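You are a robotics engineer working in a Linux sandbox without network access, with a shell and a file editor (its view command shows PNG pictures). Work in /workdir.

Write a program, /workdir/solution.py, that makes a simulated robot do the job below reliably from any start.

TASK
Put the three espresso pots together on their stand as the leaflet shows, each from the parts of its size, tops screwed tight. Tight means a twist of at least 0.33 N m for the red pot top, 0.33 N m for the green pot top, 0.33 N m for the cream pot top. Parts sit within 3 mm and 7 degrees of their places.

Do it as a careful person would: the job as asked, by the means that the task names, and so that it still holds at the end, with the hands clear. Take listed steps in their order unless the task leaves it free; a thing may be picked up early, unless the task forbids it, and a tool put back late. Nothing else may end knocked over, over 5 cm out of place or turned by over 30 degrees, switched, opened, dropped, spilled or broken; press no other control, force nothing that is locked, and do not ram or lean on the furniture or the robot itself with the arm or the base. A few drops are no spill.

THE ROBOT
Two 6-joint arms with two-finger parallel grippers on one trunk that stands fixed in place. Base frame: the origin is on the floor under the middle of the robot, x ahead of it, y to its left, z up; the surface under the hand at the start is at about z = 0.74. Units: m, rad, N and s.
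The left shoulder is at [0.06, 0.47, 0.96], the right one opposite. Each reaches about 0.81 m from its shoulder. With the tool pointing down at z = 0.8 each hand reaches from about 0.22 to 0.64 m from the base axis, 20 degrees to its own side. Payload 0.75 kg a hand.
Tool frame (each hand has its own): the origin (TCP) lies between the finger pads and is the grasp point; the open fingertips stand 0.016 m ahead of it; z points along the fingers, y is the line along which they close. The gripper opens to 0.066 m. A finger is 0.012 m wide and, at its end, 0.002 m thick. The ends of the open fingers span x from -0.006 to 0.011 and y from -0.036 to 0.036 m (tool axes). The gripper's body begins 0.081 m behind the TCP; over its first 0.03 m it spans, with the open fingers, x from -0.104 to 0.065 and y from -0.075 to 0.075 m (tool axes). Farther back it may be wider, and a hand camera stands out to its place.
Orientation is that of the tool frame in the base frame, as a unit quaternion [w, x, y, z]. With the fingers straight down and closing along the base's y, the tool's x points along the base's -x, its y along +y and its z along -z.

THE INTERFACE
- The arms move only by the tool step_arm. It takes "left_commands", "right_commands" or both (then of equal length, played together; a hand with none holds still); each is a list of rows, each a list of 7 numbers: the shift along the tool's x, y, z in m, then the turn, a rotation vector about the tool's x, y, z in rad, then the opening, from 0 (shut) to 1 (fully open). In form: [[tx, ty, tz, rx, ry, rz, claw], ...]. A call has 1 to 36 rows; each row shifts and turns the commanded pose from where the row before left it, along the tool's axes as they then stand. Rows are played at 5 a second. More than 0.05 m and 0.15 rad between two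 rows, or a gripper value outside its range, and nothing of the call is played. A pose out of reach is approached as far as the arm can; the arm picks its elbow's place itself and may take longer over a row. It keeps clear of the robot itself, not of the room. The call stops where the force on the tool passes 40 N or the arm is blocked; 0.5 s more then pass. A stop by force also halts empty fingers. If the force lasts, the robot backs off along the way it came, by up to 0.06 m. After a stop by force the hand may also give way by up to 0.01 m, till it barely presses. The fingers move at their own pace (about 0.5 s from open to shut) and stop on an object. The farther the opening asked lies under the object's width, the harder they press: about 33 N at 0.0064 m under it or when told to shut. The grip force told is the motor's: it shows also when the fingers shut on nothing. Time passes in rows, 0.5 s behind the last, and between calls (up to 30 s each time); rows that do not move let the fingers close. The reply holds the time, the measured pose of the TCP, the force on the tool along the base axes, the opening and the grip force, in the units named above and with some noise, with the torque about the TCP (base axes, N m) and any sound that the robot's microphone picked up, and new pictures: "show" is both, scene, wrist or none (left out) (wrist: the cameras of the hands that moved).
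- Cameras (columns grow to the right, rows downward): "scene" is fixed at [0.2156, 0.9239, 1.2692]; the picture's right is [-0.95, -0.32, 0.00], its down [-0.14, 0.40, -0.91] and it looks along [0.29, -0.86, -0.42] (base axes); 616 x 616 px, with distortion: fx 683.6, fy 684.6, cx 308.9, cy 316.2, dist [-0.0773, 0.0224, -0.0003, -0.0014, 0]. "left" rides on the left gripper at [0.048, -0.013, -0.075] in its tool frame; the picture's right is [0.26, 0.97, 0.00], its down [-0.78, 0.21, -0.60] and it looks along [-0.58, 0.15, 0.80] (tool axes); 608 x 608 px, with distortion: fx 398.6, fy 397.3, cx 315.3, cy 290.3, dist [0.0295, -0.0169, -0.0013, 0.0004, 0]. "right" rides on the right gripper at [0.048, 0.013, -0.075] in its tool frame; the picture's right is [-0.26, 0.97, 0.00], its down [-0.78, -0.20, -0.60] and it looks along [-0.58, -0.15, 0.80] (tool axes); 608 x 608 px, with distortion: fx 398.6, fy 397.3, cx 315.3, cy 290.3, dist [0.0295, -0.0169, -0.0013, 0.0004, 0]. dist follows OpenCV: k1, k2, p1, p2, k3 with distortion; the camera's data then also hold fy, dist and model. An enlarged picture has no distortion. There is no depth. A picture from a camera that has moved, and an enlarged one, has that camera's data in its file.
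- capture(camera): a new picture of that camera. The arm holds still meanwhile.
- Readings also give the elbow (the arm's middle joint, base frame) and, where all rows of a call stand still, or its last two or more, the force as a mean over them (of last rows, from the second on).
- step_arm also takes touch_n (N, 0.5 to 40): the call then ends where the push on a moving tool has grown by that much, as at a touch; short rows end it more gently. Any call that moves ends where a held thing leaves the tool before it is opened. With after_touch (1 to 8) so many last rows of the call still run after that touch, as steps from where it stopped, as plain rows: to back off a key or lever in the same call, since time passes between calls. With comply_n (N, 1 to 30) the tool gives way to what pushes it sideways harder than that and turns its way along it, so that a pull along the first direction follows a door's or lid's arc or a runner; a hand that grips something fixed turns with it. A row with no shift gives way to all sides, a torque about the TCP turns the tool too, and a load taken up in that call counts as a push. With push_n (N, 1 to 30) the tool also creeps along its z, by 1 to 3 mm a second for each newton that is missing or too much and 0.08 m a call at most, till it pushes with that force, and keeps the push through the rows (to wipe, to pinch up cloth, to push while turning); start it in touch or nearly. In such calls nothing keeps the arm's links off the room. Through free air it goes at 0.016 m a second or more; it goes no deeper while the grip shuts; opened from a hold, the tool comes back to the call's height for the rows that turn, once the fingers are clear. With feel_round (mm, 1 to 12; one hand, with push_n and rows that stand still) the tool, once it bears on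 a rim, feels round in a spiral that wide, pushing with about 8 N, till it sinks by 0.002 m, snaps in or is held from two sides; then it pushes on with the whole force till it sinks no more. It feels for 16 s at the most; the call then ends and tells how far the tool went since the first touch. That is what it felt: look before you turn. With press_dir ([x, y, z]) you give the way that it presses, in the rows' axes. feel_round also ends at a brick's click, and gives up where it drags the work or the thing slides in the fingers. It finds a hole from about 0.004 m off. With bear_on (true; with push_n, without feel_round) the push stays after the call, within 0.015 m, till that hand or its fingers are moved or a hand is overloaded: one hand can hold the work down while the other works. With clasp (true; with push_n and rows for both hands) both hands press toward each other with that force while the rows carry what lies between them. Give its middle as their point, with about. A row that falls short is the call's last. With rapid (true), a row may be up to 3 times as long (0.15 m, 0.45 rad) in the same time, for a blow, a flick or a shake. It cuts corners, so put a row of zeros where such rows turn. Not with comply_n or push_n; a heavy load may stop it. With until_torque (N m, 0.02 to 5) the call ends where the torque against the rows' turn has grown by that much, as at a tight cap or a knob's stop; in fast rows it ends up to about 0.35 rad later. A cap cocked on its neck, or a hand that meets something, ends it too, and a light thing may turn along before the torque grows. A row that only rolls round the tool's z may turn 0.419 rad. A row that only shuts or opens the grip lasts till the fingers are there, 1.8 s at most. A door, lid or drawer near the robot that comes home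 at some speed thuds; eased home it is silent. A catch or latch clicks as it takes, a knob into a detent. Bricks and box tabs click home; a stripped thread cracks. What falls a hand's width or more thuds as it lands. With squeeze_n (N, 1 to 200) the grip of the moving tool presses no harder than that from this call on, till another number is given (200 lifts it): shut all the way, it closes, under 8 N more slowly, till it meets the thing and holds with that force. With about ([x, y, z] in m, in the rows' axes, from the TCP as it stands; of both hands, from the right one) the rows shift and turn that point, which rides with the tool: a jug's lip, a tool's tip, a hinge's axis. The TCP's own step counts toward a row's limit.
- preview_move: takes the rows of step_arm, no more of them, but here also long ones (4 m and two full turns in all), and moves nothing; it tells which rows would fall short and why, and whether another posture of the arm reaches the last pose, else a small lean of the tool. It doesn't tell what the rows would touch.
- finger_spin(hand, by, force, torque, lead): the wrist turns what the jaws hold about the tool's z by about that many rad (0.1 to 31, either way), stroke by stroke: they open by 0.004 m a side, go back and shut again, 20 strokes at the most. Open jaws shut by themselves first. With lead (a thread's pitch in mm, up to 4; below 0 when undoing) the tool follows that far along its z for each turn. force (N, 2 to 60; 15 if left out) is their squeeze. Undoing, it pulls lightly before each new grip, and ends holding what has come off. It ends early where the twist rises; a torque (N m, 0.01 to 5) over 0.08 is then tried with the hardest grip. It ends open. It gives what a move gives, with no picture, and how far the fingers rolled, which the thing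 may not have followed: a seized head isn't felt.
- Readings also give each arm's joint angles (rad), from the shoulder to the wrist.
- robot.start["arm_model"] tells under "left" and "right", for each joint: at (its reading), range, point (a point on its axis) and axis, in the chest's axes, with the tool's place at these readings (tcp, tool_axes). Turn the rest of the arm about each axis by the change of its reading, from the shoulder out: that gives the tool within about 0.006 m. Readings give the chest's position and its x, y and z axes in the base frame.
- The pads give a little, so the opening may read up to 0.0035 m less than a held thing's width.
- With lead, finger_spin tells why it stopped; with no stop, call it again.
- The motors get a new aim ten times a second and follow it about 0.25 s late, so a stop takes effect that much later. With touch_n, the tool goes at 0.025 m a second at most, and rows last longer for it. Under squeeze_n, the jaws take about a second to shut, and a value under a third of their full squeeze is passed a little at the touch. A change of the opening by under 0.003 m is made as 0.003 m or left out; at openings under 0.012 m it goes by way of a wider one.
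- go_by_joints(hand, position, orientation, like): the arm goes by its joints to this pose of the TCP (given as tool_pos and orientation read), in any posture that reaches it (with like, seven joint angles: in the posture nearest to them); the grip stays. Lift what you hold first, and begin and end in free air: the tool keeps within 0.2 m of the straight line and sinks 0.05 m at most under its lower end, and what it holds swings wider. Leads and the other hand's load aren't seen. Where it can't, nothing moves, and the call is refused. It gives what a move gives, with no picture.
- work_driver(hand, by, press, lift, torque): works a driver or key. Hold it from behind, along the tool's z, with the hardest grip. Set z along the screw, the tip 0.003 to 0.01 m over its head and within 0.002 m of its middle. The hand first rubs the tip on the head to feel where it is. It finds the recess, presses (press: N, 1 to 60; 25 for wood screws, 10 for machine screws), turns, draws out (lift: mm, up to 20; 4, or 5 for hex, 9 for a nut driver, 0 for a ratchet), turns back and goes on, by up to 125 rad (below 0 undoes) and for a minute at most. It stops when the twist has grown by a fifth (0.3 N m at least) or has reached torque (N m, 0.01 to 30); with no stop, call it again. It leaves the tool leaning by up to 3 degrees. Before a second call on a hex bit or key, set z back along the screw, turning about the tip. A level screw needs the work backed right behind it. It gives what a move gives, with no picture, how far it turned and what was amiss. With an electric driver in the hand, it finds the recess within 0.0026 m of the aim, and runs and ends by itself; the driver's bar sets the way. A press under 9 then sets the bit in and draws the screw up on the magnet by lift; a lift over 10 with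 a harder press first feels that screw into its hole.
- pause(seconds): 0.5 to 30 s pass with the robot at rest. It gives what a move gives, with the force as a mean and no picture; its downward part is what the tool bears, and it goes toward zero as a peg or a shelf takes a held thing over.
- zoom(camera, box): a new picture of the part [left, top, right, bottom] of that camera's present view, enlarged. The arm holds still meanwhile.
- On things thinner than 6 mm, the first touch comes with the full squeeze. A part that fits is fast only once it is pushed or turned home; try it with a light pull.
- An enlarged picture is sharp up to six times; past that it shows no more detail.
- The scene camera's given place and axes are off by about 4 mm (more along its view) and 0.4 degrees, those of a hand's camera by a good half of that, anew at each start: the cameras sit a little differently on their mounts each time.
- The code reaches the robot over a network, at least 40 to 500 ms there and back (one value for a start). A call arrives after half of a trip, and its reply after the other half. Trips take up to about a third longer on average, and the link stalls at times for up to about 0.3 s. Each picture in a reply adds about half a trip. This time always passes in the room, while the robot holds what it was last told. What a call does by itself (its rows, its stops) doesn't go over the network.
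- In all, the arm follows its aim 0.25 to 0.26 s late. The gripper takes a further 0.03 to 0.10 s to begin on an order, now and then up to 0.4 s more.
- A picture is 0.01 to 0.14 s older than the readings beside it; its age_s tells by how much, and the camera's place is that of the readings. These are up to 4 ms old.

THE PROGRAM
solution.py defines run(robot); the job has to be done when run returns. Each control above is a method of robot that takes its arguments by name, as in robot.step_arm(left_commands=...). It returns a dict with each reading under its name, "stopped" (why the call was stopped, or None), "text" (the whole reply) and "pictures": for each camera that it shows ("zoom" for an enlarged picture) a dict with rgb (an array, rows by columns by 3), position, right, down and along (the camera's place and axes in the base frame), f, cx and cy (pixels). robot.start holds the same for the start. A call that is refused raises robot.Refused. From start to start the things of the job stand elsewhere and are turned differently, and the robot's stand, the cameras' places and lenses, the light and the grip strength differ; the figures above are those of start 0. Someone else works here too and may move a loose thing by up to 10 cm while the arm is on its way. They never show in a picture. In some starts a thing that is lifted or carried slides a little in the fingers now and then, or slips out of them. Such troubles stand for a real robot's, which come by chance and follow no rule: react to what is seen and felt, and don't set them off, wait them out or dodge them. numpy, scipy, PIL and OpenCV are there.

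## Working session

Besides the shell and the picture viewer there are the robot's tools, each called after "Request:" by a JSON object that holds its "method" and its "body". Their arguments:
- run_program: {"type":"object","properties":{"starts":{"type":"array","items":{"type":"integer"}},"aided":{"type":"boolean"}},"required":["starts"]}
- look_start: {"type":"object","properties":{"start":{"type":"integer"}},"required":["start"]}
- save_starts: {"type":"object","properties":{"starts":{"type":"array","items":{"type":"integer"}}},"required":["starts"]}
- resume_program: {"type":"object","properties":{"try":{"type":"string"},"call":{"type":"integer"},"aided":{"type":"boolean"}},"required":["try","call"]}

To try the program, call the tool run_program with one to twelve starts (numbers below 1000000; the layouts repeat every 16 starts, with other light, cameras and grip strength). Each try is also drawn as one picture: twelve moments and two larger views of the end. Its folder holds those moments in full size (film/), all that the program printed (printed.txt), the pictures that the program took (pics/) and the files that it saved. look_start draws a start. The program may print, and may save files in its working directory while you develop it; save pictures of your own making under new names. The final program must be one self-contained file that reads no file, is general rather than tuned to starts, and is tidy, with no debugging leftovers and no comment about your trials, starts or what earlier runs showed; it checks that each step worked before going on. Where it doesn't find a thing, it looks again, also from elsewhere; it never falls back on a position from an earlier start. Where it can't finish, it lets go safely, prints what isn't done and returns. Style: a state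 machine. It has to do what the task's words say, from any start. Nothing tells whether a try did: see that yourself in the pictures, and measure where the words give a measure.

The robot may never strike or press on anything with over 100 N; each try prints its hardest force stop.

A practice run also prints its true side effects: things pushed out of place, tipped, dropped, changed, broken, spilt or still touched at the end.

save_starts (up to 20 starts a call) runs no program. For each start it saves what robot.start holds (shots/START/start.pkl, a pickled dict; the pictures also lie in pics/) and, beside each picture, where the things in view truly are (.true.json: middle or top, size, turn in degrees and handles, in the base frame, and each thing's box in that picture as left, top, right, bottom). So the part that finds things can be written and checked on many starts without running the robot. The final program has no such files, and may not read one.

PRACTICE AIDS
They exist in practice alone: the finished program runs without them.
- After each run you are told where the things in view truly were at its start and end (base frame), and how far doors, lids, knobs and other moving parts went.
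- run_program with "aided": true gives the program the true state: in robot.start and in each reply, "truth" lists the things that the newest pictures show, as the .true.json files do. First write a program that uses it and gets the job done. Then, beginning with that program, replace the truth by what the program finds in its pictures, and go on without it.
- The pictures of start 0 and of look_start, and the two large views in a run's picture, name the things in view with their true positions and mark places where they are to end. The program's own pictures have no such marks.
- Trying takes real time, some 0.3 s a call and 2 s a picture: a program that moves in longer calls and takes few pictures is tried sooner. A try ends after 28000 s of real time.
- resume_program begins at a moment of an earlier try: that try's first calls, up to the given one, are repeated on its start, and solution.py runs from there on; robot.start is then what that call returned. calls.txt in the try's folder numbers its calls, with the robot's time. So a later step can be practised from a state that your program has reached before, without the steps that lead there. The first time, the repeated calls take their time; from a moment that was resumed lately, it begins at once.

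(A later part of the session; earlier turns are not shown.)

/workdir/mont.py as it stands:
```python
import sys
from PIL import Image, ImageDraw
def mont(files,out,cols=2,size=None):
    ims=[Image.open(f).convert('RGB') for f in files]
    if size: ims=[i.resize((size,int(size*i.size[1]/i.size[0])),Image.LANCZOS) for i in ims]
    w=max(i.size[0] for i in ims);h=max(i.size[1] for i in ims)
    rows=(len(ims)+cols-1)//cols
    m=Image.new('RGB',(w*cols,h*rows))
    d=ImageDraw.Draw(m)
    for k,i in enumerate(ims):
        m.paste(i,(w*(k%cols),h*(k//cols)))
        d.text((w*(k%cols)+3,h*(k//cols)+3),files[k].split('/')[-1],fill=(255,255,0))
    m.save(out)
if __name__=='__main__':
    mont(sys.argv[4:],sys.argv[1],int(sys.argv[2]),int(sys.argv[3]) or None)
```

```bash
cd /workdir; ls runs/003_start0/pics | head -8; P=runs/003_start0/pics; python3 mont.py v/a.png 4 304 $(ls $P/*left.png | tail -14) $(ls $P/*scene.png | tail -2)
cat > kin.py <<'EOF'
import numpy as np
from scipy.spatial.transform import Rotation as Rot
np.set_printoptions(precision=4,suppress=True,linewidth=200)
def R_of(q): return Rot.from_quat([q[1],q[2],q[3],q[0]]).as_matrix()
IDX=[0,1,3,4,5,6]
class Kin:
    def __init__(s,m,chest=(0,0,0.9601)):
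        s.at=np.array(m['at'])[IDX]; s.pt=np.array(m['point'])[IDX]+chest
        s.ax=np.array(m['axis'])[IDX]; s.ax/=np.linalg.norm(s.ax,axis=1)[:,None]
        s.tcp=np.array(m['tcp'])+chest; s.R=Rot.from_matrix(np.array(m['tool_axes']).T).as_matrix()
    def fk(s,q,jac=False):
        R=np.eye(3);t=np.zeros(3);A=[];P=[]
        for i in range(6):
            A.append(R@s.ax[i]);P.append(R@s.pt[i]+t)
            Ri=Rot.from_rotvec(s.ax[i]*(q[i]-s.at[i])).as_matrix()
            t=t+R@(s.pt[i]-Ri@s.pt[i]);R=R@Ri
        p=R@s.tcp+t
        if jac:
            J=np.array([np.r_[np.cross(a,p-c),a] for a,c in zip(A,P)]).T
            return p,R@s.R,J
        return p,R@s.R
    def ik(s,p,R,q):
        q=np.array(q,float)
        for _ in range(30):
            p0,R0,J=s.fk(q,True)
            e=np.r_[p-p0,Rot.from_matrix(R@R0.T).as_rotvec()]
            if np.abs(e).max()<1e-7:break
            d=np.linalg.solve(J.T@J+1e-7*np.eye(6),J.T@e)
            q+=d*min(1,0.3/np.abs(d).max())
        return q
EOF
python3 - <<'EOF'
import json,pickle
from kin import *
s=pickle.load(open('shots/0/start.pkl','rb'))
L=[json.loads(l) for l in open('runs/003_start0/log.jsonl')]
for h in ('left','right'):
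    K=Kin(s['arm_model'][h]); prev=None;pq=None
    for r in L:
        if r['tag']!='move':continue
        c=r['cmd'][h]
        if prev==c: continue
        prev=c
        q=np.array(r[h+'_joint angles'])[IDX]
        p,R,J=K.fk(q,True)
        qc=K.ik(np.array(c[0]),np.array(c[1]),q)
        tau=J.T@np.r_[r[h+'_force'],r[h+'_wrist_torque']]
        print(h[0],'fkerr',((p-r[h+'_tool_pos'])*1e3).round(1),'dq',np.zeros(6) if pq is None else ((q-pq)*1e3).round(0),'qc-q',((qc-q)*1e3).round(0),'tau',tau.round(2))
        pq=q
EOF
```

```text
000_left.json
000_left.png
000_right.json
000_right.png
000_scene.json
000_scene.png
041_left.json
041_left.png
l fkerr [ 0.1  0.2 -0.1] dq [0. 0. 0. 0. 0. 0.] qc-q [-0. -0. -0.  1. -1. -2.] tau [ 0.48 -0.66 -0.96  0.09 -0.82  0.06]
l fkerr [ 0.4 -0.1 -0.5] dq [ -192.   119.    89.     2.  -222. -1084.] qc-q [ 1. 14. -5. -2. -9. -7.] tau [-0.33  2.76  5.15 -0.11  4.91  0.  ]
l fkerr [-0.2  0.1 -0.5] dq [ 0.  5. -8.  0.  0. -4.] qc-q [-1. 14. -8. -2. -4. -4.] tau [0.51 3.1  5.52 0.23 5.07 0.05]
l fkerr [-0.8 -0.4  0.4] dq [ -1.   9. -19.   0.   3.  -2.] qc-q [-1. 10.  1. -2. -2. -4.] tau [-0.21  3.29  5.6  -0.07  4.98  0.04]
l fkerr [-0.7 -0.6 -0.2] dq [ 0.  2. -2.  0.  0.  0.] qc-q [-2. 14. -8. -2.  3. -5.] tau [ 0.02  2.63  4.97 -0.01  4.61  0.06]
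l fkerr [-0.1 -0.2  0.8] dq [-4.  1. -4.  0.  2. -3.] qc-q [  0.  19. -15.  -2.   7.  -4.] tau [-0.14  3.57  5.54 -0.07  4.73  0.02]
l fkerr [-0.  -0.3  0.2] dq [  0.   6. -12.   0.   7.   0.] qc-q [ 2.  7.  8. -2. -6. -2.] tau [-0.24  2.71  5.08 -0.07  4.77  0.01]
l fkerr [ 0.1 -0.4  0.3] dq [ 0. -2.  4.  0. -3.  0.] qc-q [ 3.  3. 15. -2. -8. -1.] tau [-0.37 -2.41 -1.85 -0.15 -0.75 -0.03]
l fkerr [-0.5 -0.2  0.5] dq [ 2. -2. 12.  0. -2.  0.] qc-q [  2.  -0.  13.  -2. -11.   1.] tau [-0.38 -2.35 -2.68 -0.16 -1.78 -0.04]
l fkerr [-0.3 -0.2 -0.3] dq [ 2.  0. 10.  0. -7.  2.] qc-q [ 2. -5. 14. -2. -9.  0.] tau [-0.48 -2.43 -3.11 -0.17 -2.24 -0.03]
l fkerr [-0.1 -0.2  0.1] dq [1. 0. 0. 0. 0. 1.] qc-q [  2. -11.  24.  -2. -13.   0.] tau [-0.29 -2.75 -2.84 -0.09 -1.7  -0.03]
l fkerr [0.  0.1 0.4] dq [ 0. -2. 12.  0. -5.  0.] qc-q [  1. -15.  24.  -2. -14.  -1.] tau [ 0.17 -2.01 -3.27  0.07 -2.69 -0.03]
l fkerr [ 0.1  0.  -0.3] dq [  0.  -1.  25.   0. -13.   0.] qc-q [  0. -21.  12.  -2.  -7.  -2.] tau [ 0.02 -2.26 -4.31  0.   -3.79 -0.01]
l fkerr [ 0.1 -0.3  0.8] dq [ 0. -2.  3.  0. -1.  0.] qc-q [ -1. -25.  21.  -2. -12.  -3.] tau [ 0.03 -2.34 -4.71  0.   -4.23  0.01]
l fkerr [ 0.1 -0.1  0.2] dq [ 0.  0.  6.  0. -2.  0.] qc-q [ -2. -32.  26.  -2. -15.  -4.] tau [ 0.26 -3.27 -5.51  0.08 -4.59 -0.01]
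l fkerr [ 0.2 -0.4 -0.1] dq [ 0.  0.  1.  0. -2.  0.] qc-q [ -1. -25.  14.  -2.  -8.  -3.] tau [ 0.27 -2.8  -4.99  0.13 -4.26  0.  ]
l fkerr [ 0.  -0.1 -0.2] dq [  0.   2. -10.   0.   5.   0.] qc-q [  0. -21.  12.  -2.  -7.  -2.] tau [-0.03  3.51  3.49 -0.02  1.92  0.01]
l fkerr [-0.1  0.  -0.6] dq [0. 0. 0. 0. 0. 0.] qc-q [  1. -14.  -1.  -2.  -1.  -1.] tau [-0.05  2.98  3.04 -0.02  1.71 -0.02]
l fkerr [-0.1 -0.4  0. ] dq [  0.   0. -11.   0.   4.   0.] qc-q [ 2. -8. -2. -2.  1.  0.] tau [-0.22  3.31  3.88 -0.06  2.59  0.01]
l fkerr [0.6 0.4 0.5] dq [ 0.  0. -7. -2.  2.  0.] qc-q [ 3. -1. -9. -0.  5.  1.] tau [-0.52  3.82  4.62 -0.2   3.21 -0.05]
l fkerr [0.7 0.2 0.5] dq [ 0.  1. -7.  0.  5.  0.] qc-q [ 3. -0. -7. -0.  4.  1.] tau [-0.3   3.98  4.76 -0.1   3.32 -0.04]
l fkerr [0.6 0.3 0.3] dq [  0.   2. -15.   0.  10.   0.] qc-q [ 3. -1.  2. -0. -1.  1.] tau [ 0.24  3.05  4.52  0.08  3.68 -0.02]
l fkerr [0.5 0.3 0.7] dq [ 0.  0. -4.  0.  2.  0.] qc-q [ 3.  0. -0. -0.  2.  1.] tau [ 0.32  3.07  4.52  0.1   3.7  -0.03]
l fkerr [0.6 0.3 0.9] dq [ 0.  0. -5.  0.  5.  0.] qc-q [ 3.  2. -1. -0.  1.  1.] tau [-0.19  3.3   4.57 -0.09  3.62 -0.03]
l fkerr [0.4 0.6 0.1] dq [0. 0. 2. 0. 0. 0.] qc-q [ 3.  0.  3. -0. -3.  1.] tau [ 0.3   1.37  2.22  0.11  1.95 -0.02]
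l fkerr [-0.3 -0.2  0.2] dq [ 2.  0.  0.  0. -1.  2.] qc-q [ 1. -1.  9. -0. -7. -1.] tau [-0.23 -0.85 -0.67 -0.05 -0.21 -0.03]
l fkerr [-0.3 -0.1 -0.3] dq [ 0.  0.  2.  0. -2.  0.] qc-q [  1.  -2.  13.  -0. -10.  -1.] tau [-0.25 -1.86 -1.98 -0.11 -1.18 -0.01]
l fkerr [-0.2 -0.1 -0.1] dq [0. 0. 0. 0. 0. 0.] qc-q [  1.  -4.  18.  -0. -14.  -1.] tau [ 0.15 -2.1  -1.72  0.08 -0.68 -0.04]
l fkerr [-0.2 -0.1  0. ] dq [  0.  -2.  17.   0. -12.   0.] qc-q [ 1. -3.  7. -0. -7. -1.] tau [-0.18 -3.21 -3.58 -0.05 -2.31 -0.04]
l fkerr [ 0.4 -0.2  0.4] dq [ -28. -144.  312.    0. -143.  -24.] qc-q [ -3. -34.  15.  -0.  -8.  -3.] tau [ 0.42 -1.77 -5.56  0.17 -4.49  0.04]
l fkerr [ 0.2  0.4 -0.4] dq [  -2.   -9.  144.    2. -154.   -2.] qc-q [-1. -4.  1. -2. -5. -1.] tau [ 0.09 -1.94 -3.66  0.03 -2.19  0.03]
l fkerr [ 0.1  0.3 -0.4] dq [   0.  211. -257.    0.   30.    0.] qc-q [ -1.  26. -27.  -2.   9.  -1.] tau [ 0.    3.23  5.99 -0.1   4.56 -0.  ]
l fkerr [-0.   0.  -0.1] dq [  -1. -197.  478.    5. -540.   -3.] qc-q [  0. -29.   3.  -7.  -8.   2.] tau [ 0.07  0.11 -4.82 -0.06 -3.49 -0.05]
l fkerr [0.4 0.2 0. ] dq [  -2.  -67.  337.   14. -565.  -21.] qc-q [  2. -29.   8. -21. -18.  23.] tau [-0.18  1.48 -3.07  0.07 -1.71  0.07]
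l fkerr [ 0.1 -0.2  0.7] dq [   2.  168. -443.  -12.  324.   21.] qc-q [  0.  22. -17.  -9.   7.   2.] tau [-0.03  0.6   3.67 -0.08  2.4  -0.02]
l fkerr [ 0.3  0.2 -0.5] dq [ -93.  -77. -122.    3.  742. -589.] qc-q [  1. -32. -11. -12.  12.  -1.] tau [ 0.25  3.56  1.77  0.17 -0.34  0.04]
l fkerr [0.2 0.3 0.1] dq [ 182.  -19.    5.   -9.    5. 1177.] qc-q [  4. -13. -16.  -3.   7.   7.] tau [-0.37  1.82  0.55 -0.07 -0.32 -0.  ]
l fkerr [0.2 0.2 0.5] dq [ -264.   103.  -250.     4.   112. -1957.] qc-q [ -2.  21. -19.  -8.  11.  -6.] tau [ 0.04  2.89  5.76 -0.05  4.47  0.01]
l fkerr [-0.2 -0.1 -0.5] dq [ 351.    4.   -3.   -5.    0. 2742.] qc-q [  2.  16. -16.  -1.  11.   7.] tau [-0.18  2.9   5.76 -0.09  4.52 -0.01]
l fkerr [-0.3 -0.4  0. ] dq [ -166.  -512.   954.    -5.  -611. -1353.] qc-q [-10. -20.  -4.   3.   6. -18.] tau [ 0.13 -0.58 -4.67 -0.02 -2.67 -0.02]
l fkerr [ 0.1  0.4 -0.1] dq [  -7.  358. -677.    5.  486.   -8.] qc-q [ -3.  24. -21.  -2.  12. -10.] tau [-0.17  1.93  4.78 -0.1   3.29  0.03]
l fkerr [0.3 0.2 0.2] dq [   0.  403. -742.    1.  532.    0.] qc-q [  -3.   69. -123.   -3.   75.  -10.] tau [0.58 1.27 2.21 0.24 2.65 0.  ]
l fkerr [ 0.9  0.3 -0. ] dq [  -2. -373.  747.    0. -548.    0.] qc-q [ -1.  -6. -26.  -3.  28. -10.] tau [ 0.11 -0.77 -4.78  0.14 -3.82  0.05]
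l fkerr [ 0.  -0.2  0.3] dq [-371. -788.  835.   14.  -70.  504.] qc-q [  6.  17. -49. -17.  50.  16.] tau [ 0.4  -0.26 -3.72  0.17 -2.74 -0.04]
r fkerr [-0.4  0.2 -0.3] dq [0. 0. 0. 0. 0. 0.] qc-q [-1.  1. -3.  1.  2. -0.] tau [ 0.32  0.2   0.04  0.14 -0.21  0.02]
r fkerr [-0.2  0.2 -0.3] dq [ 508.  276. -312.   -9.   26. -289.] qc-q [10. -1.  4.  9. -1.  2.] tau [-0.35  0.95  4.23 -0.07  2.7   0.03]
r fkerr [-0.6  0.1 -0.3] dq [   5.   37.   96.    0. -136.   -2.] qc-q [ 5.  9.  5.  9. -8.  4.] tau [-0.32 -2.22 -1.58 -0.05 -0.    0.01]
r fkerr [-0.  -0.   0.8] dq [   2.  195. -161.   -1.  -23.    3.] qc-q [  3.  10.  -2.  10. -14.   1.] tau [0.16 1.29 4.36 0.2  3.14 0.05]
r fkerr [0.3 0.1 0.2] dq [   0. -125.  328.   -7. -473.   11.] qc-q [  3. -35.  10.  17. -10. -10.] tau [-0.19  0.5  -3.45 -0.02 -2.26  0.01]
r fkerr [ 0.4 -0.1  0.5] dq [  -2.  -35.  293.  -13. -563.    8.] qc-q [  5. -26.   1.  30.  -6. -18.] tau [-0.18  1.32 -2.6   0.02 -1.18  0.04]
r fkerr [-0.3 -0.2 -0.1] dq [   5.  132. -352.    0.  284.    0.] qc-q [ -0.  15. -22.  30.  13. -18.] tau [-0.66  0.08  2.94 -0.11  1.63 -0.01]
r fkerr [ 0.1 -0.2 -0.3] dq [ 103. -115. -110.   13.  763.  587.] qc-q [  2. -35.  -8.  18.  10.   0.] tau [-0.69  3.3   1.63 -0.37 -0.42 -0.04]
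r fkerr [-0.1  0.2  0. ] dq [ -202.   -12.     2.     7.     3. -1194.] qc-q [ -6. -23. -10.  10.   7. -16.] tau [-0.    1.67  0.12  0.07 -0.76  0.05]
r fkerr [-0.3  0.3 -0. ] dq [ 298.   57. -150.   -6.   67. 1985.] qc-q [  0.  14. -20.  17.   6.   4.] tau [ 0.05  1.18  4.2  -0.06  2.63 -0.02]
r fkerr [-0.3  0.2  0.3] dq [ -399.    14.   -14.     7.     5. -2793.] qc-q [-0. -0. -6.  8.  1. -2.] tau [ 0.18  1.78  3.62 -0.01  1.91 -0.03]
r fkerr [-0.6  0.4 -0.2] dq [ 199. -431.  717.   -1. -464. 1395.] qc-q [  1. -22.   5.  10. -10.   2.] tau [-0.07  0.46 -3.49  0.02 -2.12  0.03]
r fkerr [ 0.2 -0.2 -0.1] dq [   1.  315. -534.    0.  385.    3.] qc-q [ -0.  14. -14.  10.   8.  -1.] tau [-0.11  0.91  3.77 -0.13  2.31 -0.06]
r fkerr [-0.3  0.2 -0.6] dq [   2.  228. -379.   -2.  349.    0.] qc-q [-2.  7. -8. 12. 10. -1.] tau [-0.17  1.29  4.39 -0.04  3.09  0.05]
r fkerr [0.1 0.2 0.6] dq [  -3. -173.  347.    3. -328.    2.] qc-q [  1. -41.  18.   9. -13.  -3.] tau [-0.07 -0.34 -4.31 -0.12 -2.97 -0.02]
r fkerr [ 0.3 -0.1  0.4] dq [-269. -541.  405.    2.  108.  520.] qc-q [ -6. -32.  18.   7.   5.   7.] tau [ 0.32  0.   -3.56  0.06 -2.68 -0.09]
```

View /workdir/v/a.png

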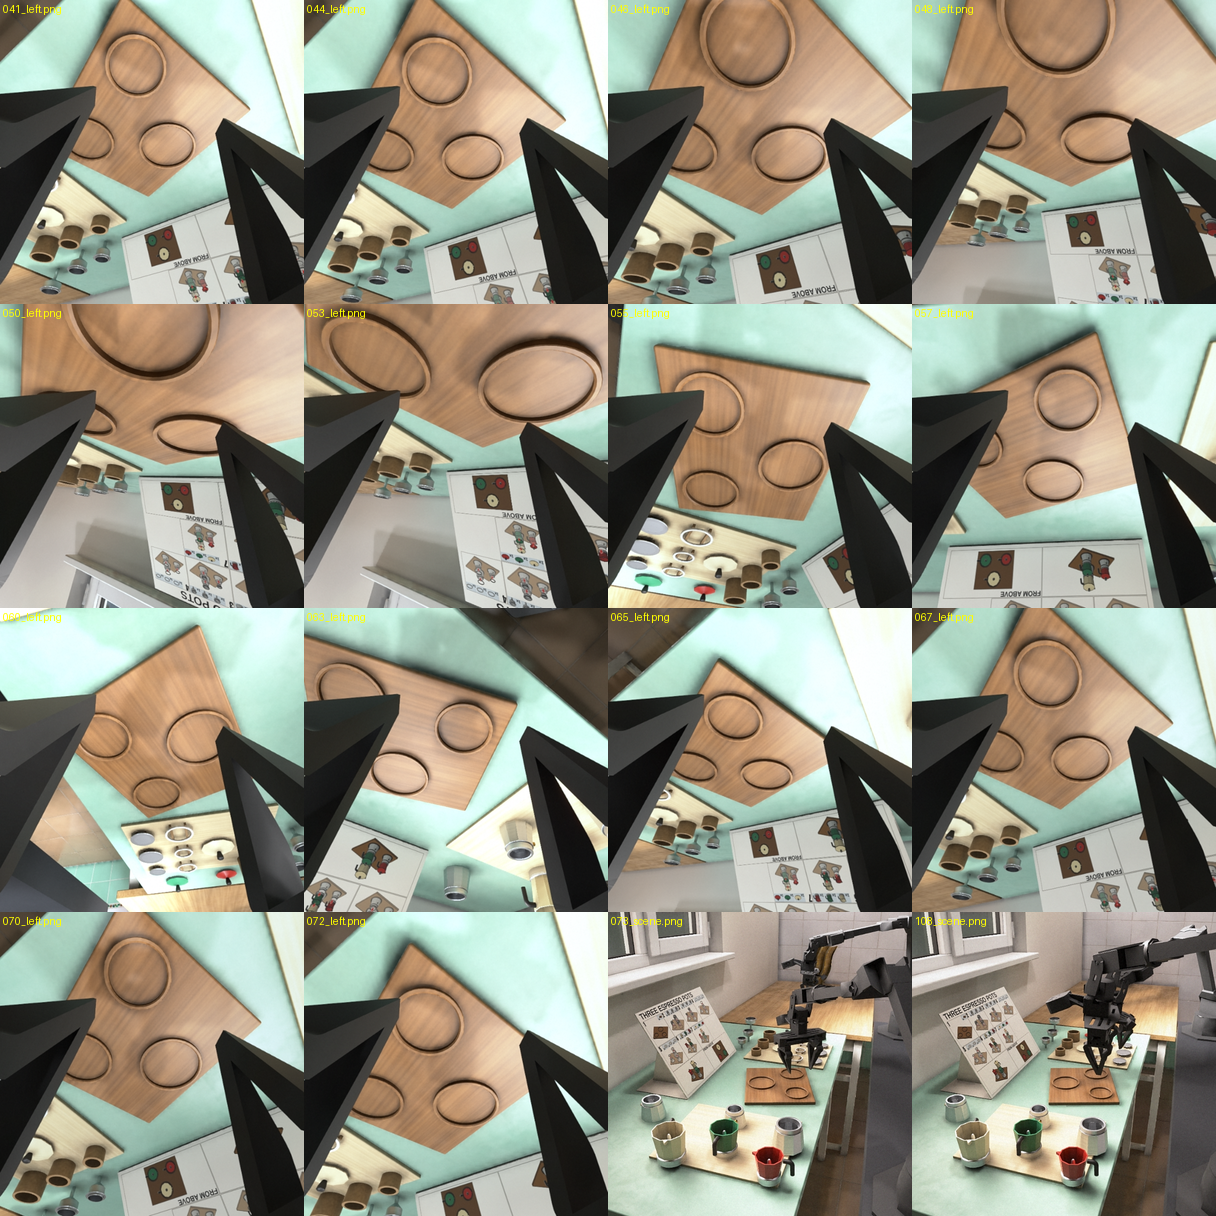

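```bash
cd /workdir; cat > vis.py <<'EOF'
import numpy as np, cv2, json
from scipy.spatial.transform import Rotation as Rot
from PIL import Image
np.set_printoptions(precision=4,suppress=True,linewidth=200)
def rv(w): return cv2.Rodrigues(np.asarray(w,float))[0]
def Rz(a): return rv([0,0,a])
class View:
    def __init__(s,pic):
        s.rgb=pic['rgb']; s.h,s.w=s.rgb.shape[:2]
        s.R=Rot.from_matrix(np.array([pic['right'],pic['down'],pic['along']]).T).as_matrix(); s.p=np.array(pic['position'],float)
        s.f=np.array([pic['f'],pic.get('fy',pic['f'])]); s.c=np.array([pic['cx'],pic['cy']]); s.dist=np.array(pic.get('dist',np.zeros(5)),float)
        s.R0=s.R.copy(); s.p0=s.p.copy()
        s.img=cv2.GaussianBlur(np.sqrt(s.rgb.astype(np.float32)+10)*16,(0,0),0.8)
    def pix(s,Xc):
        x=Xc[...,0]/Xc[...,2];y=Xc[...,1]/Xc[...,2];r2=np.minimum(x*x+y*y,2.0);k1,k2,p1,p2,k3=s.dist
        g=1+r2*(k1+r2*(k2+r2*k3))
        return np.stack([x*g+2*p1*x*y+p2*(r2+2*x*x),y*g+p1*(r2+2*y*y)+2*p2*x*y],-1)*s.f+s.c
    def project(s,X): return s.pix((np.asarray(X)-s.p)@s.R)
    def ray(s,uv):
        K=np.array([[s.f[0],0,s.c[0]],[0,s.f[1],s.c[1]],[0,0,1]])
        n=cv2.undistortPoints(np.asarray(uv,float).reshape(-1,1,2),K,s.dist).reshape(-1,2)
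        return np.c_[n,np.ones(len(n))]@s.R.T
    def onplane(s,uv,z):
        d=s.ray(uv); return s.p+d*((z-s.p[2])/d[:,2])[:,None]
    def topview(s,c,half,res,z):
        g=np.arange(-half,half,res); X,Y=np.meshgrid(c[0]+g,c[1]-g)
        uv=s.project(np.stack([X,Y,np.full_like(X,z)],-1)).astype(np.float32)
        return cv2.remap(s.rgb,uv[...,0],uv[...,1],cv2.INTER_CUBIC)
def load(path):
    d=json.load(open(path.replace('.png','.json'))); d['rgb']=np.array(Image.open(path).convert('RGB')); return View(d)
def draw(v,pts,scale=1,col=(255,0,0),im=None):
    if im is None: im=cv2.resize(v.rgb,None,fx=scale,fy=scale,interpolation=cv2.INTER_CUBIC)
    for u in (v.project(pts)+.5)*scale-.5:
        if np.all(np.abs(u)<5000): cv2.circle(im,(int(u[0]*16),int(u[1]*16)),8,col,-1,cv2.LINE_AA,4)
    return im
EOF
python3 - <<'EOF'
from vis import *
import glob
v=load('runs/002_start0/pics/007_zoom.png')
a=v.topview([.471,-.042],.18,.0006,.758)
v=load('runs/003_start0/pics/067_left.png')
b=v.topview([.471,-.042],.18,.0006,.758)
Image.fromarray(np.hstack([a,b])).save('v/a.png')
EOF
```

```text
(no output)
```

View /workdir/v/a.png

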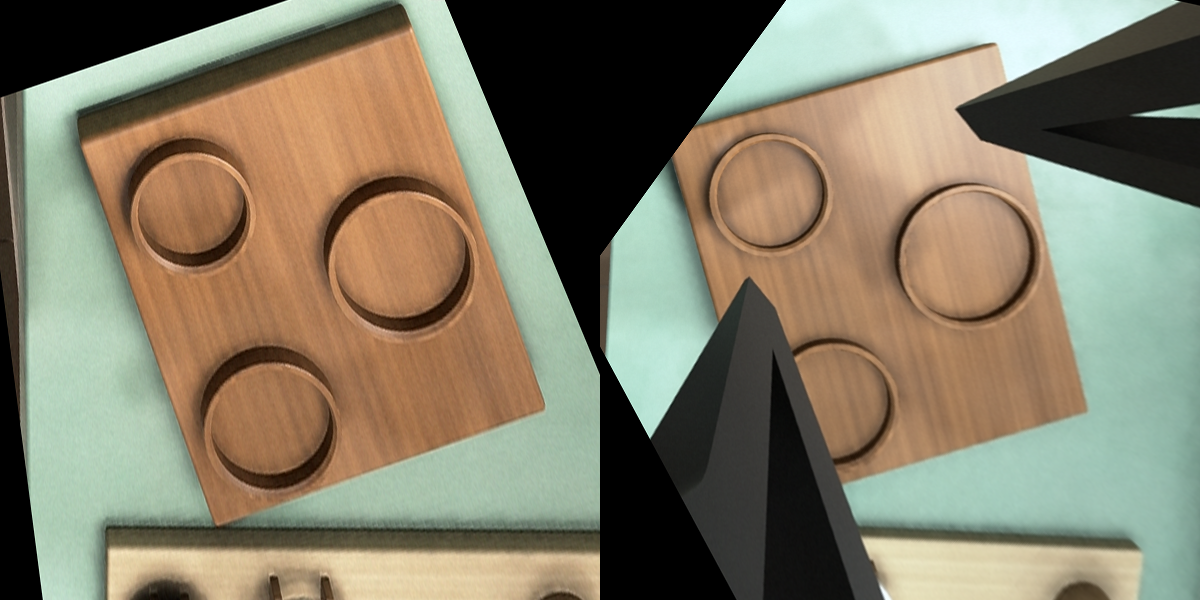

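```bash
cd /workdir; cat >> vis.py <<'EOF'

def edges(v,X,T,L,sig=None,thr=3.0,dark=True):
    """returns found pixel, normal, strength for model points X with tangents T"""
    u=v.project(X); t=v.project(X+1e-4*T)-u; t/=np.linalg.norm(t,axis=1)[:,None]+1e-12
    n=np.c_[-t[:,1],t[:,0]]
    s=np.arange(-L-1,L+1.01,0.5)
    prof=0
    for k in (-1.5,0,1.5):
        q=(u[:,None]+n[:,None]*s[None,:,None]+k*t[:,None]).astype(np.float32)
        prof=prof+cv2.remap(v.img,q[...,0],q[...,1],cv2.INTER_LINEAR,borderMode=cv2.BORDER_REPLICATE)/3
    g=np.linalg.norm(prof[:,2:]-prof[:,:-2],axis=2)/1.732; s=s[1:-1]
    pk=(g[:,1:-1]>=g[:,:-2])&(g[:,1:-1]>g[:,2:])&(g[:,1:-1]>thr)
    sig=sig or L/1.5
    sc=np.where(pk,np.sqrt(g[:,1:-1])*np.exp(-.5*(s[1:-1]/sig)**2),0)
    i=sc.argmax(1)+1; r=np.arange(len(u))
    a,b,c=g[r,i-1],g[r,i],g[r,i+1]
    off=s[i]+.25*(a-c)/np.minimum(a-2*b+c,-1e-6)
    ok=(sc.max(1)>0)&(u[:,0]>3)&(u[:,1]>3)&(u[:,0]<v.w-4)&(u[:,1]<v.h-4)&(((X-v.p)@v.R)[:,2]>.02)
    if dark: ok&=prof.max(2).min(1)>130
    return u+n*off[:,None],n,np.where(ok,b,0)
def circle(c,r,n=72):
    a=np.arange(n)*2*np.pi/n; e=np.c_[np.cos(a),np.sin(a),0*a]
    return np.array(c)+r*e,np.c_[-e[:,1],e[:,0],0*a],e
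def seg(a,b,n=30):
    a=np.array(a,float);b=np.array(b,float);k=(np.arange(n)+.5)/n
    return a+k[:,None]*(b-a),np.tile((b-a)/np.linalg.norm(b-a),(n,1))
EOF
cat > fitstand.py <<'EOF'
from vis import *
import glob,pickle,sys
from scipy.optimize import least_squares
# stand frame: origin centre, z=0 table; x along long side
S0=np.array([.471,-.042,.74]);RS=Rz(np.radians(-71))
def px(u,v): return ((np.array([.471-.18+u*.0006,-.042+.18-v*.0006,.74])-S0)@RS)[:2]
c0=px(313,278)
shape=np.r_[px(193,212)-c0,px(272,428)-c0,px(402,265)-c0,.0372,.0412,.0452,.0038,.018,.012]
def model(sh,cam):
    X=[];T=[];K=[]
    for i in range(3):
        c=sh[2*i:2*i+2];ro=sh[6+i];ri=ro-sh[9]
        for r,z,side in((ro,sh[10],0),(ri,sh[10],0),(ro,sh[11],1),(ri,sh[11],-1)):
            x,t,e=circle([*c,z],r); d=cam-x; d/=np.linalg.norm(d,axis=1)[:,None]
            X.append(x);T.append(t);f=(e*d).sum(1);K.append(f*side>.3 if side else np.ones(len(x),bool))
    C=np.array([[1,1],[-1,1],[-1,-1],[1,-1]])*[.125-.0004,.1085-.0004]
    for i in range(4):
        x,t=seg([*C[i],sh[11]-.0004],[*C[(i+1)%4],sh[11]-.0004]);e=np.cross(t,[0,0,1]);f=(e*(cam-x)).sum(1)
        X.append(x);T.append(t);K.append(f<0)
    return np.vstack(X)@RS.T+S0,np.vstack(T)@RS.T,np.concatenate(K)
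def setpose(v,x): v.R=rv(x[3:])@v.R0; v.p=v.p0+x[:3]
def fit(v,sh,x=None):
    if x is None:
        best=None
        X,T,K=model(sh,(v.p0-S0)@RS);X=X[K];T=T[K]
        gx=cv2.Sobel(cv2.GaussianBlur(v.img,(0,0),1.5),cv2.CV_32F,1,0)/8;gy=cv2.Sobel(cv2.GaussianBlur(v.img,(0,0),1.5),cv2.CV_32F,0,1)/8
        for dz in(-.015,0,.015):
          for a in np.arange(-.06,.061,.02):
            for dx in np.arange(-.03,.031,.002):
              for dy in np.arange(-.03,.031,.002):
                xx=np.array([dx,dy,dz,0,0,a]);setpose(v,xx)
                u=v.project(X[::3]);t=v.project(X[::3]+1e-4*T[::3])-u;t/=np.linalg.norm(t,axis=1)[:,None]
                ok=(u>0).all(1)&(u<v.w-1).all(1);ui=u[ok].round().astype(int)
                g=np.linalg.norm(-gx[ui[:,1],ui[:,0]]*t[ok,1:]+gy[ui[:,1],ui[:,0]]*t[ok,:1],axis=1)
                sc=np.minimum(g,8).sum()
                if best is None or sc>best[0]:best=(sc,xx)
        x=best[1];Ls=(8,6,5,4,3,3,2,2)
    else: Ls=(2,2)
    for L in Ls:
        setpose(v,x);X,T,K=model(sh,(v.p-S0)@RS)
        u,n,w=edges(v,X,T,L);K&=w>0
        def f(x):
            setpose(v,x);return ((v.project(X[K])-u[K])*n[K]).sum(1)
        r=least_squares(f,x,loss='cauchy',f_scale=L/5,x_scale=.01);x=r.x
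    setpose(v,x)
    return x,(u,n,K),np.median(np.abs(r.fun))
if __name__=='__main__':
    fs=sorted(glob.glob('runs/003_start0/pics/0[4-9]*_left.png')+glob.glob('runs/003_start0/pics/[01][0-9][0-9]_right.png'))
    fs=[f for f in fs if '000_' not in f]
    V=[load(f) for f in fs];xs=[None]*len(V)
    for it in range(4):
        ms=[]
        for i,v in enumerate(V):
            xs[i],m,e=fit(v,shape,xs[i]);ms.append(m)
            if it==3:print(fs[i][-13:],(xs[i][:3]*1e3).round(1),np.degrees(xs[i][3:]).round(2),m[2].sum(),round(e,2))
        def f(sh):
            o=[]
            for v,(u,n,K) in zip(V,ms):
                X=model(sh,(v.p-S0)@RS)[0];o.append(((v.project(X[K])-u[K])*n[K]).sum(1))
            return np.concatenate(o)
        shape=least_squares(f,shape,loss='cauchy',f_scale=.4,x_scale=.001).x
        print(shape*1e3)
    pickle.dump((fs,xs,shape),open('stand0.pkl','wb'))
    ims=[]
    for v in V[::5]:
        X,T,K=model(shape,(v.p-S0)@RS);ims.append(draw(v,X[K],col=(0,0,255)))
    Image.fromarray(np.vstack([np.hstack(ims[:2]),np.hstack(ims[2:4])])).save('v/a.png')
EOF
time python3 fitstand.py
```

```text
[-60.8867 -55.2181  77.084  -52.5381  10.0755  53.1589  37.1431  41.1478  45.1772   3.6915  17.9467  11.9675]
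[-60.8848 -55.2474  77.0748 -52.5083  10.1211  53.2487  37.0955  41.1026  45.1673   3.6026  17.8946  11.9621]
[-60.8834 -55.2623  77.0761 -52.4798  10.1484  53.3131  37.0589  41.0683  45.163    3.534   17.8502  11.9642]
/041_left.png [ -0.3 -17.7   7.1] [-1.34 -0.83  2.86] 434 0.62
/044_left.png [ -1.1 -20.8   7.6] [-0.68 -0.81  3.04] 375 0.64
/046_left.png [  5.7 -17.6  13.6] [-0.98  1.95  3.07] 255 0.56
/048_left.png [  0.4 -14.4   4.3] [-3.24  0.46  2.74] 232 0.71
/050_left.png [ -5.6 -19.7  10.3] [-0.45  0.5   3.49] 227 0.52
/053_left.png [ -1.8 -18.5   9.7] [-1.34  0.85  2.49] 174 0.85
/055_left.png [ -2.1 -14.6   1.9] [-1.89 -0.92  3.31] 399 0.69
/057_left.png [  5.8 -19.1  15. ] [-1.99  1.57  4.09] 311 0.56
/060_left.png [-10.5 -10.9   6.9] [-1.61 -3.24  3.57] 475 0.62
/063_left.png [  7.8 -18.    7.3] [-2.05  0.59  3.24] 362 0.59
/065_left.png [ -5.5 -22.8  -4.7] [-2.12 -1.71  3.82] 368 0.58
/067_left.png [ -0.8 -21.7   8.1] [-0.55 -0.7   3.12] 354 0.59
/070_left.png [  4.8 -30.9  14.8] [-1.63 -3.64  1.89] 332 0.82
/072_left.png [-10.1  -8.3 -12.6] [0.69 0.9  3.37] 343 0.72
077_right.png [ 12.3 -11.9  -1.1] [ 2.99 -1.68  3.79] 472 0.65
079_right.png [2.7 1.2 4.9] [ 0.61 -2.19  2.24] 436 0.68
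081_right.png [ 1.4 -0.3  4.3] [ 0.67 -2.03  2.31] 362 0.74
083_right.png [1.  1.9 8.1] [ 0.91 -1.42  2.08] 345 0.69
086_right.png [-3.3  3.9  7.9] [ 1.47 -1.65  1.96] 322 0.68
088_right.png [ 2.6 -9.3 10.8] [ 2.17 -0.61  4.99] 213 0.7
090_right.png [ 2.8 -3.2 -0.5] [ 1.96 -2.52  2.8 ] 455 0.64
093_right.png [4.9 1.  6.6] [-0.24 -2.18  3.18] 451 0.59
095_right.png [1.1 0.3 6.1] [ 1.39 -1.89  2.51] 385 0.49
098_right.png [ 0.4 -4.8 -4.7] [ 1.93 -3.71  3.31] 510 0.56
100_right.png [ 3.4  2.4 10.3] [-0.37 -2.53  3.57] 481 0.67
102_right.png [ 8.  -3.5  7.3] [ 1.04 -1.25  2.92] 443 0.8
105_right.png [ 6.9 -6.2  9.2] [ 1.67 -0.58  3.25] 373 0.64
107_right.png [2.9 4.  2.9] [ 0.35 -2.28  2.13] 367 0.6
[-60.8914 -55.2744  77.0803 -52.4443  10.1814  53.3816  37.0212  41.0468  45.1589   3.483   17.802   11.9889]
real	1m13.960s
user	1m17.353s
sys	0m0.200s
```

View /workdir/v/a.png

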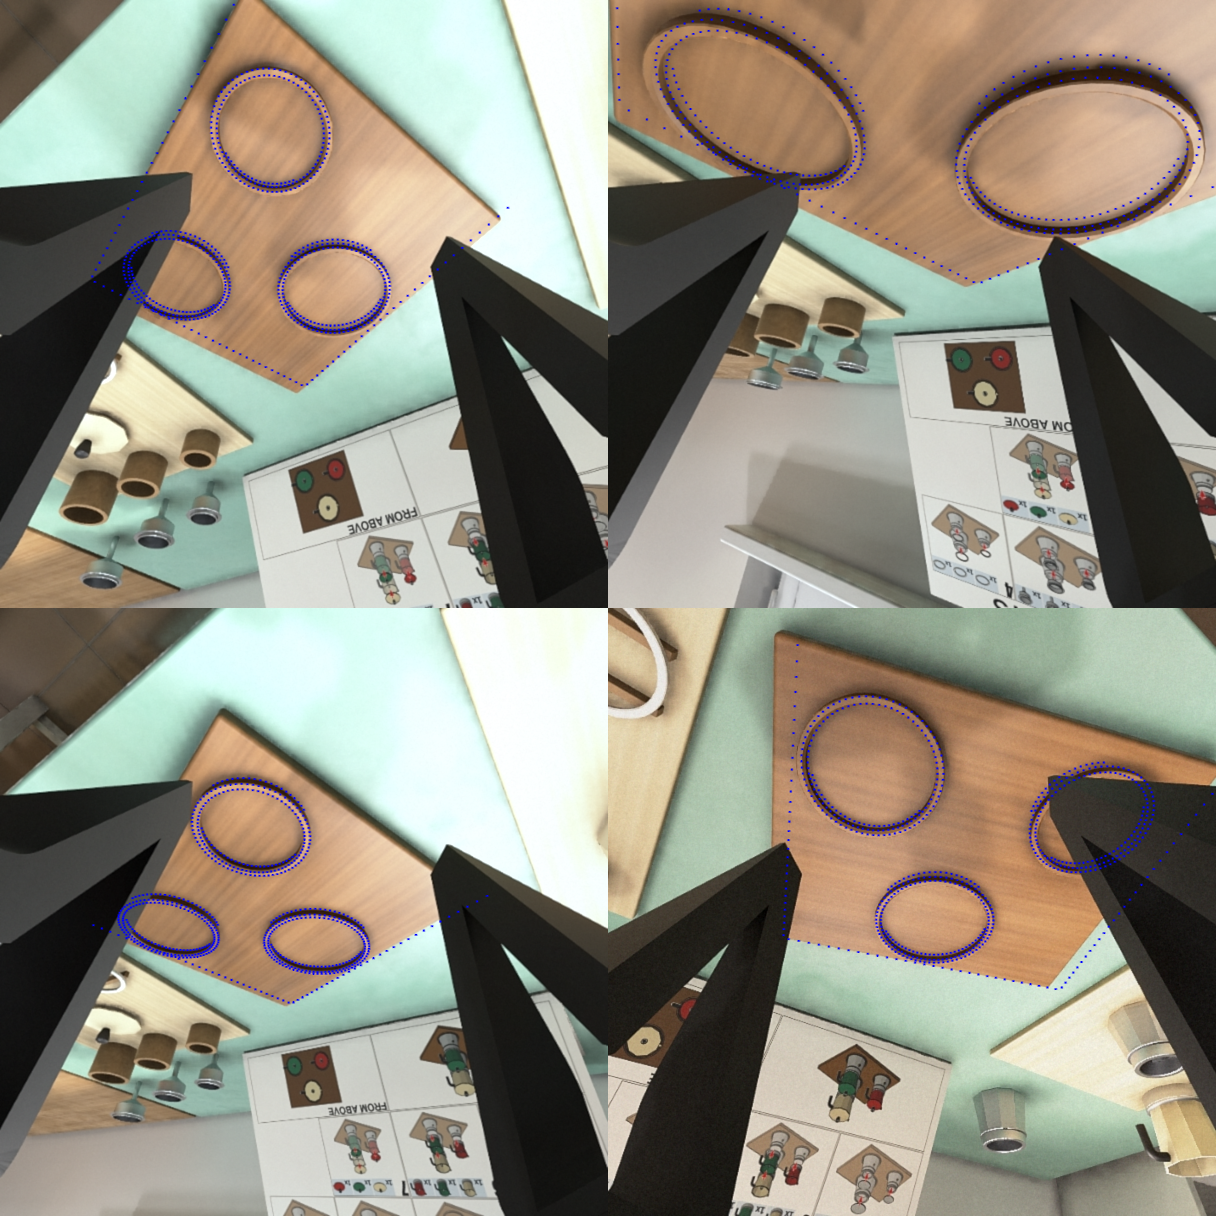

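```bash
cd /workdir; sed -i 's/c0=px(313,278)/c0=px(318,296)/; s/for it in range(4)/for it in range(7)/; s/if it==3/if it==6/; s/else: Ls=(2,2)/else: Ls=(4,3,2,2)/' fitstand.py; time python3 fitstand.py
```

```text
[-72.0805 -54.5085  65.9016 -51.8567  -1.1027  53.8231  37.0888  41.1304  45.1482   3.6623  17.8943  12.0615]
[-72.1211 -54.5212  65.9206 -51.7887  -0.9812  53.9173  36.9768  41.0508  45.1597   3.5302  17.7567  12.1277]
[-72.1656 -54.5371  65.9386 -51.7139  -0.8147  54.0265  36.9017  41.0071  45.225    3.4285  17.5976  12.2047]
[-72.2025 -54.5505  65.9644 -51.65    -0.6654  54.1406  36.8455  40.9866  45.3073   3.3606  17.4509  12.2939]
[-72.2269 -54.5621  65.996  -51.5966  -0.534   54.2642  36.8083  40.9605  45.3957   3.3103  17.3073  12.369 ]
[-72.2581 -54.5881  66.0334 -51.5555  -0.4269  54.4045  36.7818  40.9453  45.4542   3.279   17.1888  12.4138]
/041_left.png [ -5.6 -13.7   9.7] [-0.08 -1.07  3.33] 453 0.61
/044_left.png [ -5.  -11.4   9.3] [-0.31 -0.86  3.2 ] 397 0.69
/046_left.png [-5.7 -8.5  7.3] [-0.69 -0.83  3.19] 310 0.49
/048_left.png [-6.  -6.7  7.9] [-1.44 -0.16  2.75] 234 0.49
/050_left.png [-7.4 -4.8  5.5] [-2.44  0.21  2.55] 215 0.43
/053_left.png [-7.1 -8.9 11.7] [-0.69  0.33  3.21] 202 0.56
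/055_left.png [-11.1  -5.7  -2.2] [-1.8  -2.39  3.86] 426 0.64
/057_left.png [ 2.5 -6.4 14.4] [-2.3   1.47  3.73] 334 0.57
/060_left.png [-12.3  -2.1   6.8] [-0.88 -2.66  3.72] 504 0.66
/063_left.png [ 5.2 -6.7  9. ] [-2.19  0.82  3.18] 378 0.48
/065_left.png [ -5.4 -13.1   4.7] [-1.67 -0.5   3.8 ] 390 0.68
/067_left.png [ -5.1 -12.2   9.2] [-0.3  -0.84  3.29] 371 0.67
/070_left.png [  0.4 -10.2  13.3] [-4.98 -3.66  3.51] 400 0.65
/072_left.png [-14.1   1.4 -11.8] [1.   0.87 3.55] 349 0.55
077_right.png [ 2.2 13.   5.1] [ 0.39 -2.1   2.01] 501 0.41
079_right.png [-0.2 12.3  4.7] [ 0.58 -2.17  2.18] 455 0.46
081_right.png [-1.9 11.3  2.1] [ 0.66 -2.41  2.35] 396 0.56
083_right.png [-3.2 12.5  7.6] [ 0.96 -1.62  1.79] 358 0.5
086_right.png [-9.1 13.3  6.8] [ 1.42 -2.38  2.36] 354 0.49
088_right.png [-2.8 11.8  7.4] [ 0.47 -1.89  3.1 ] 214 0.44
090_right.png [-0.5 10.5  1.8] [ 1.19 -2.36  2.6 ] 481 0.52
093_right.png [2.4 9.2 4.1] [ 0.5  -2.03  2.7 ] 512 0.49
095_right.png [-1.4  8.3  4.7] [ 1.8  -2.07  2.57] 433 0.53
098_right.png [ 0.8 10.8  4.1] [-0.18 -2.39  2.39] 512 0.5
100_right.png [ 2.5 11.3  9.2] [ 0.6 -2.   2.9] 532 0.62
102_right.png [-0.4 12.   4.4] [ 0.6  -2.18  2.11] 478 0.44
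105_right.png [-0.8 11.4  1.1] [ 0.71 -2.18  2.  ] 416 0.43
107_right.png [-0.9 11.8  4.1] [ 0.61 -2.2   2.15] 406 0.49
[-72.2872 -54.6062  66.0683 -51.5192  -0.3521  54.5004  36.764   40.9425  45.5036   3.2679  17.1005  12.4382]
real	1m25.132s
user	1m31.910s
sys	0m0.212s
```

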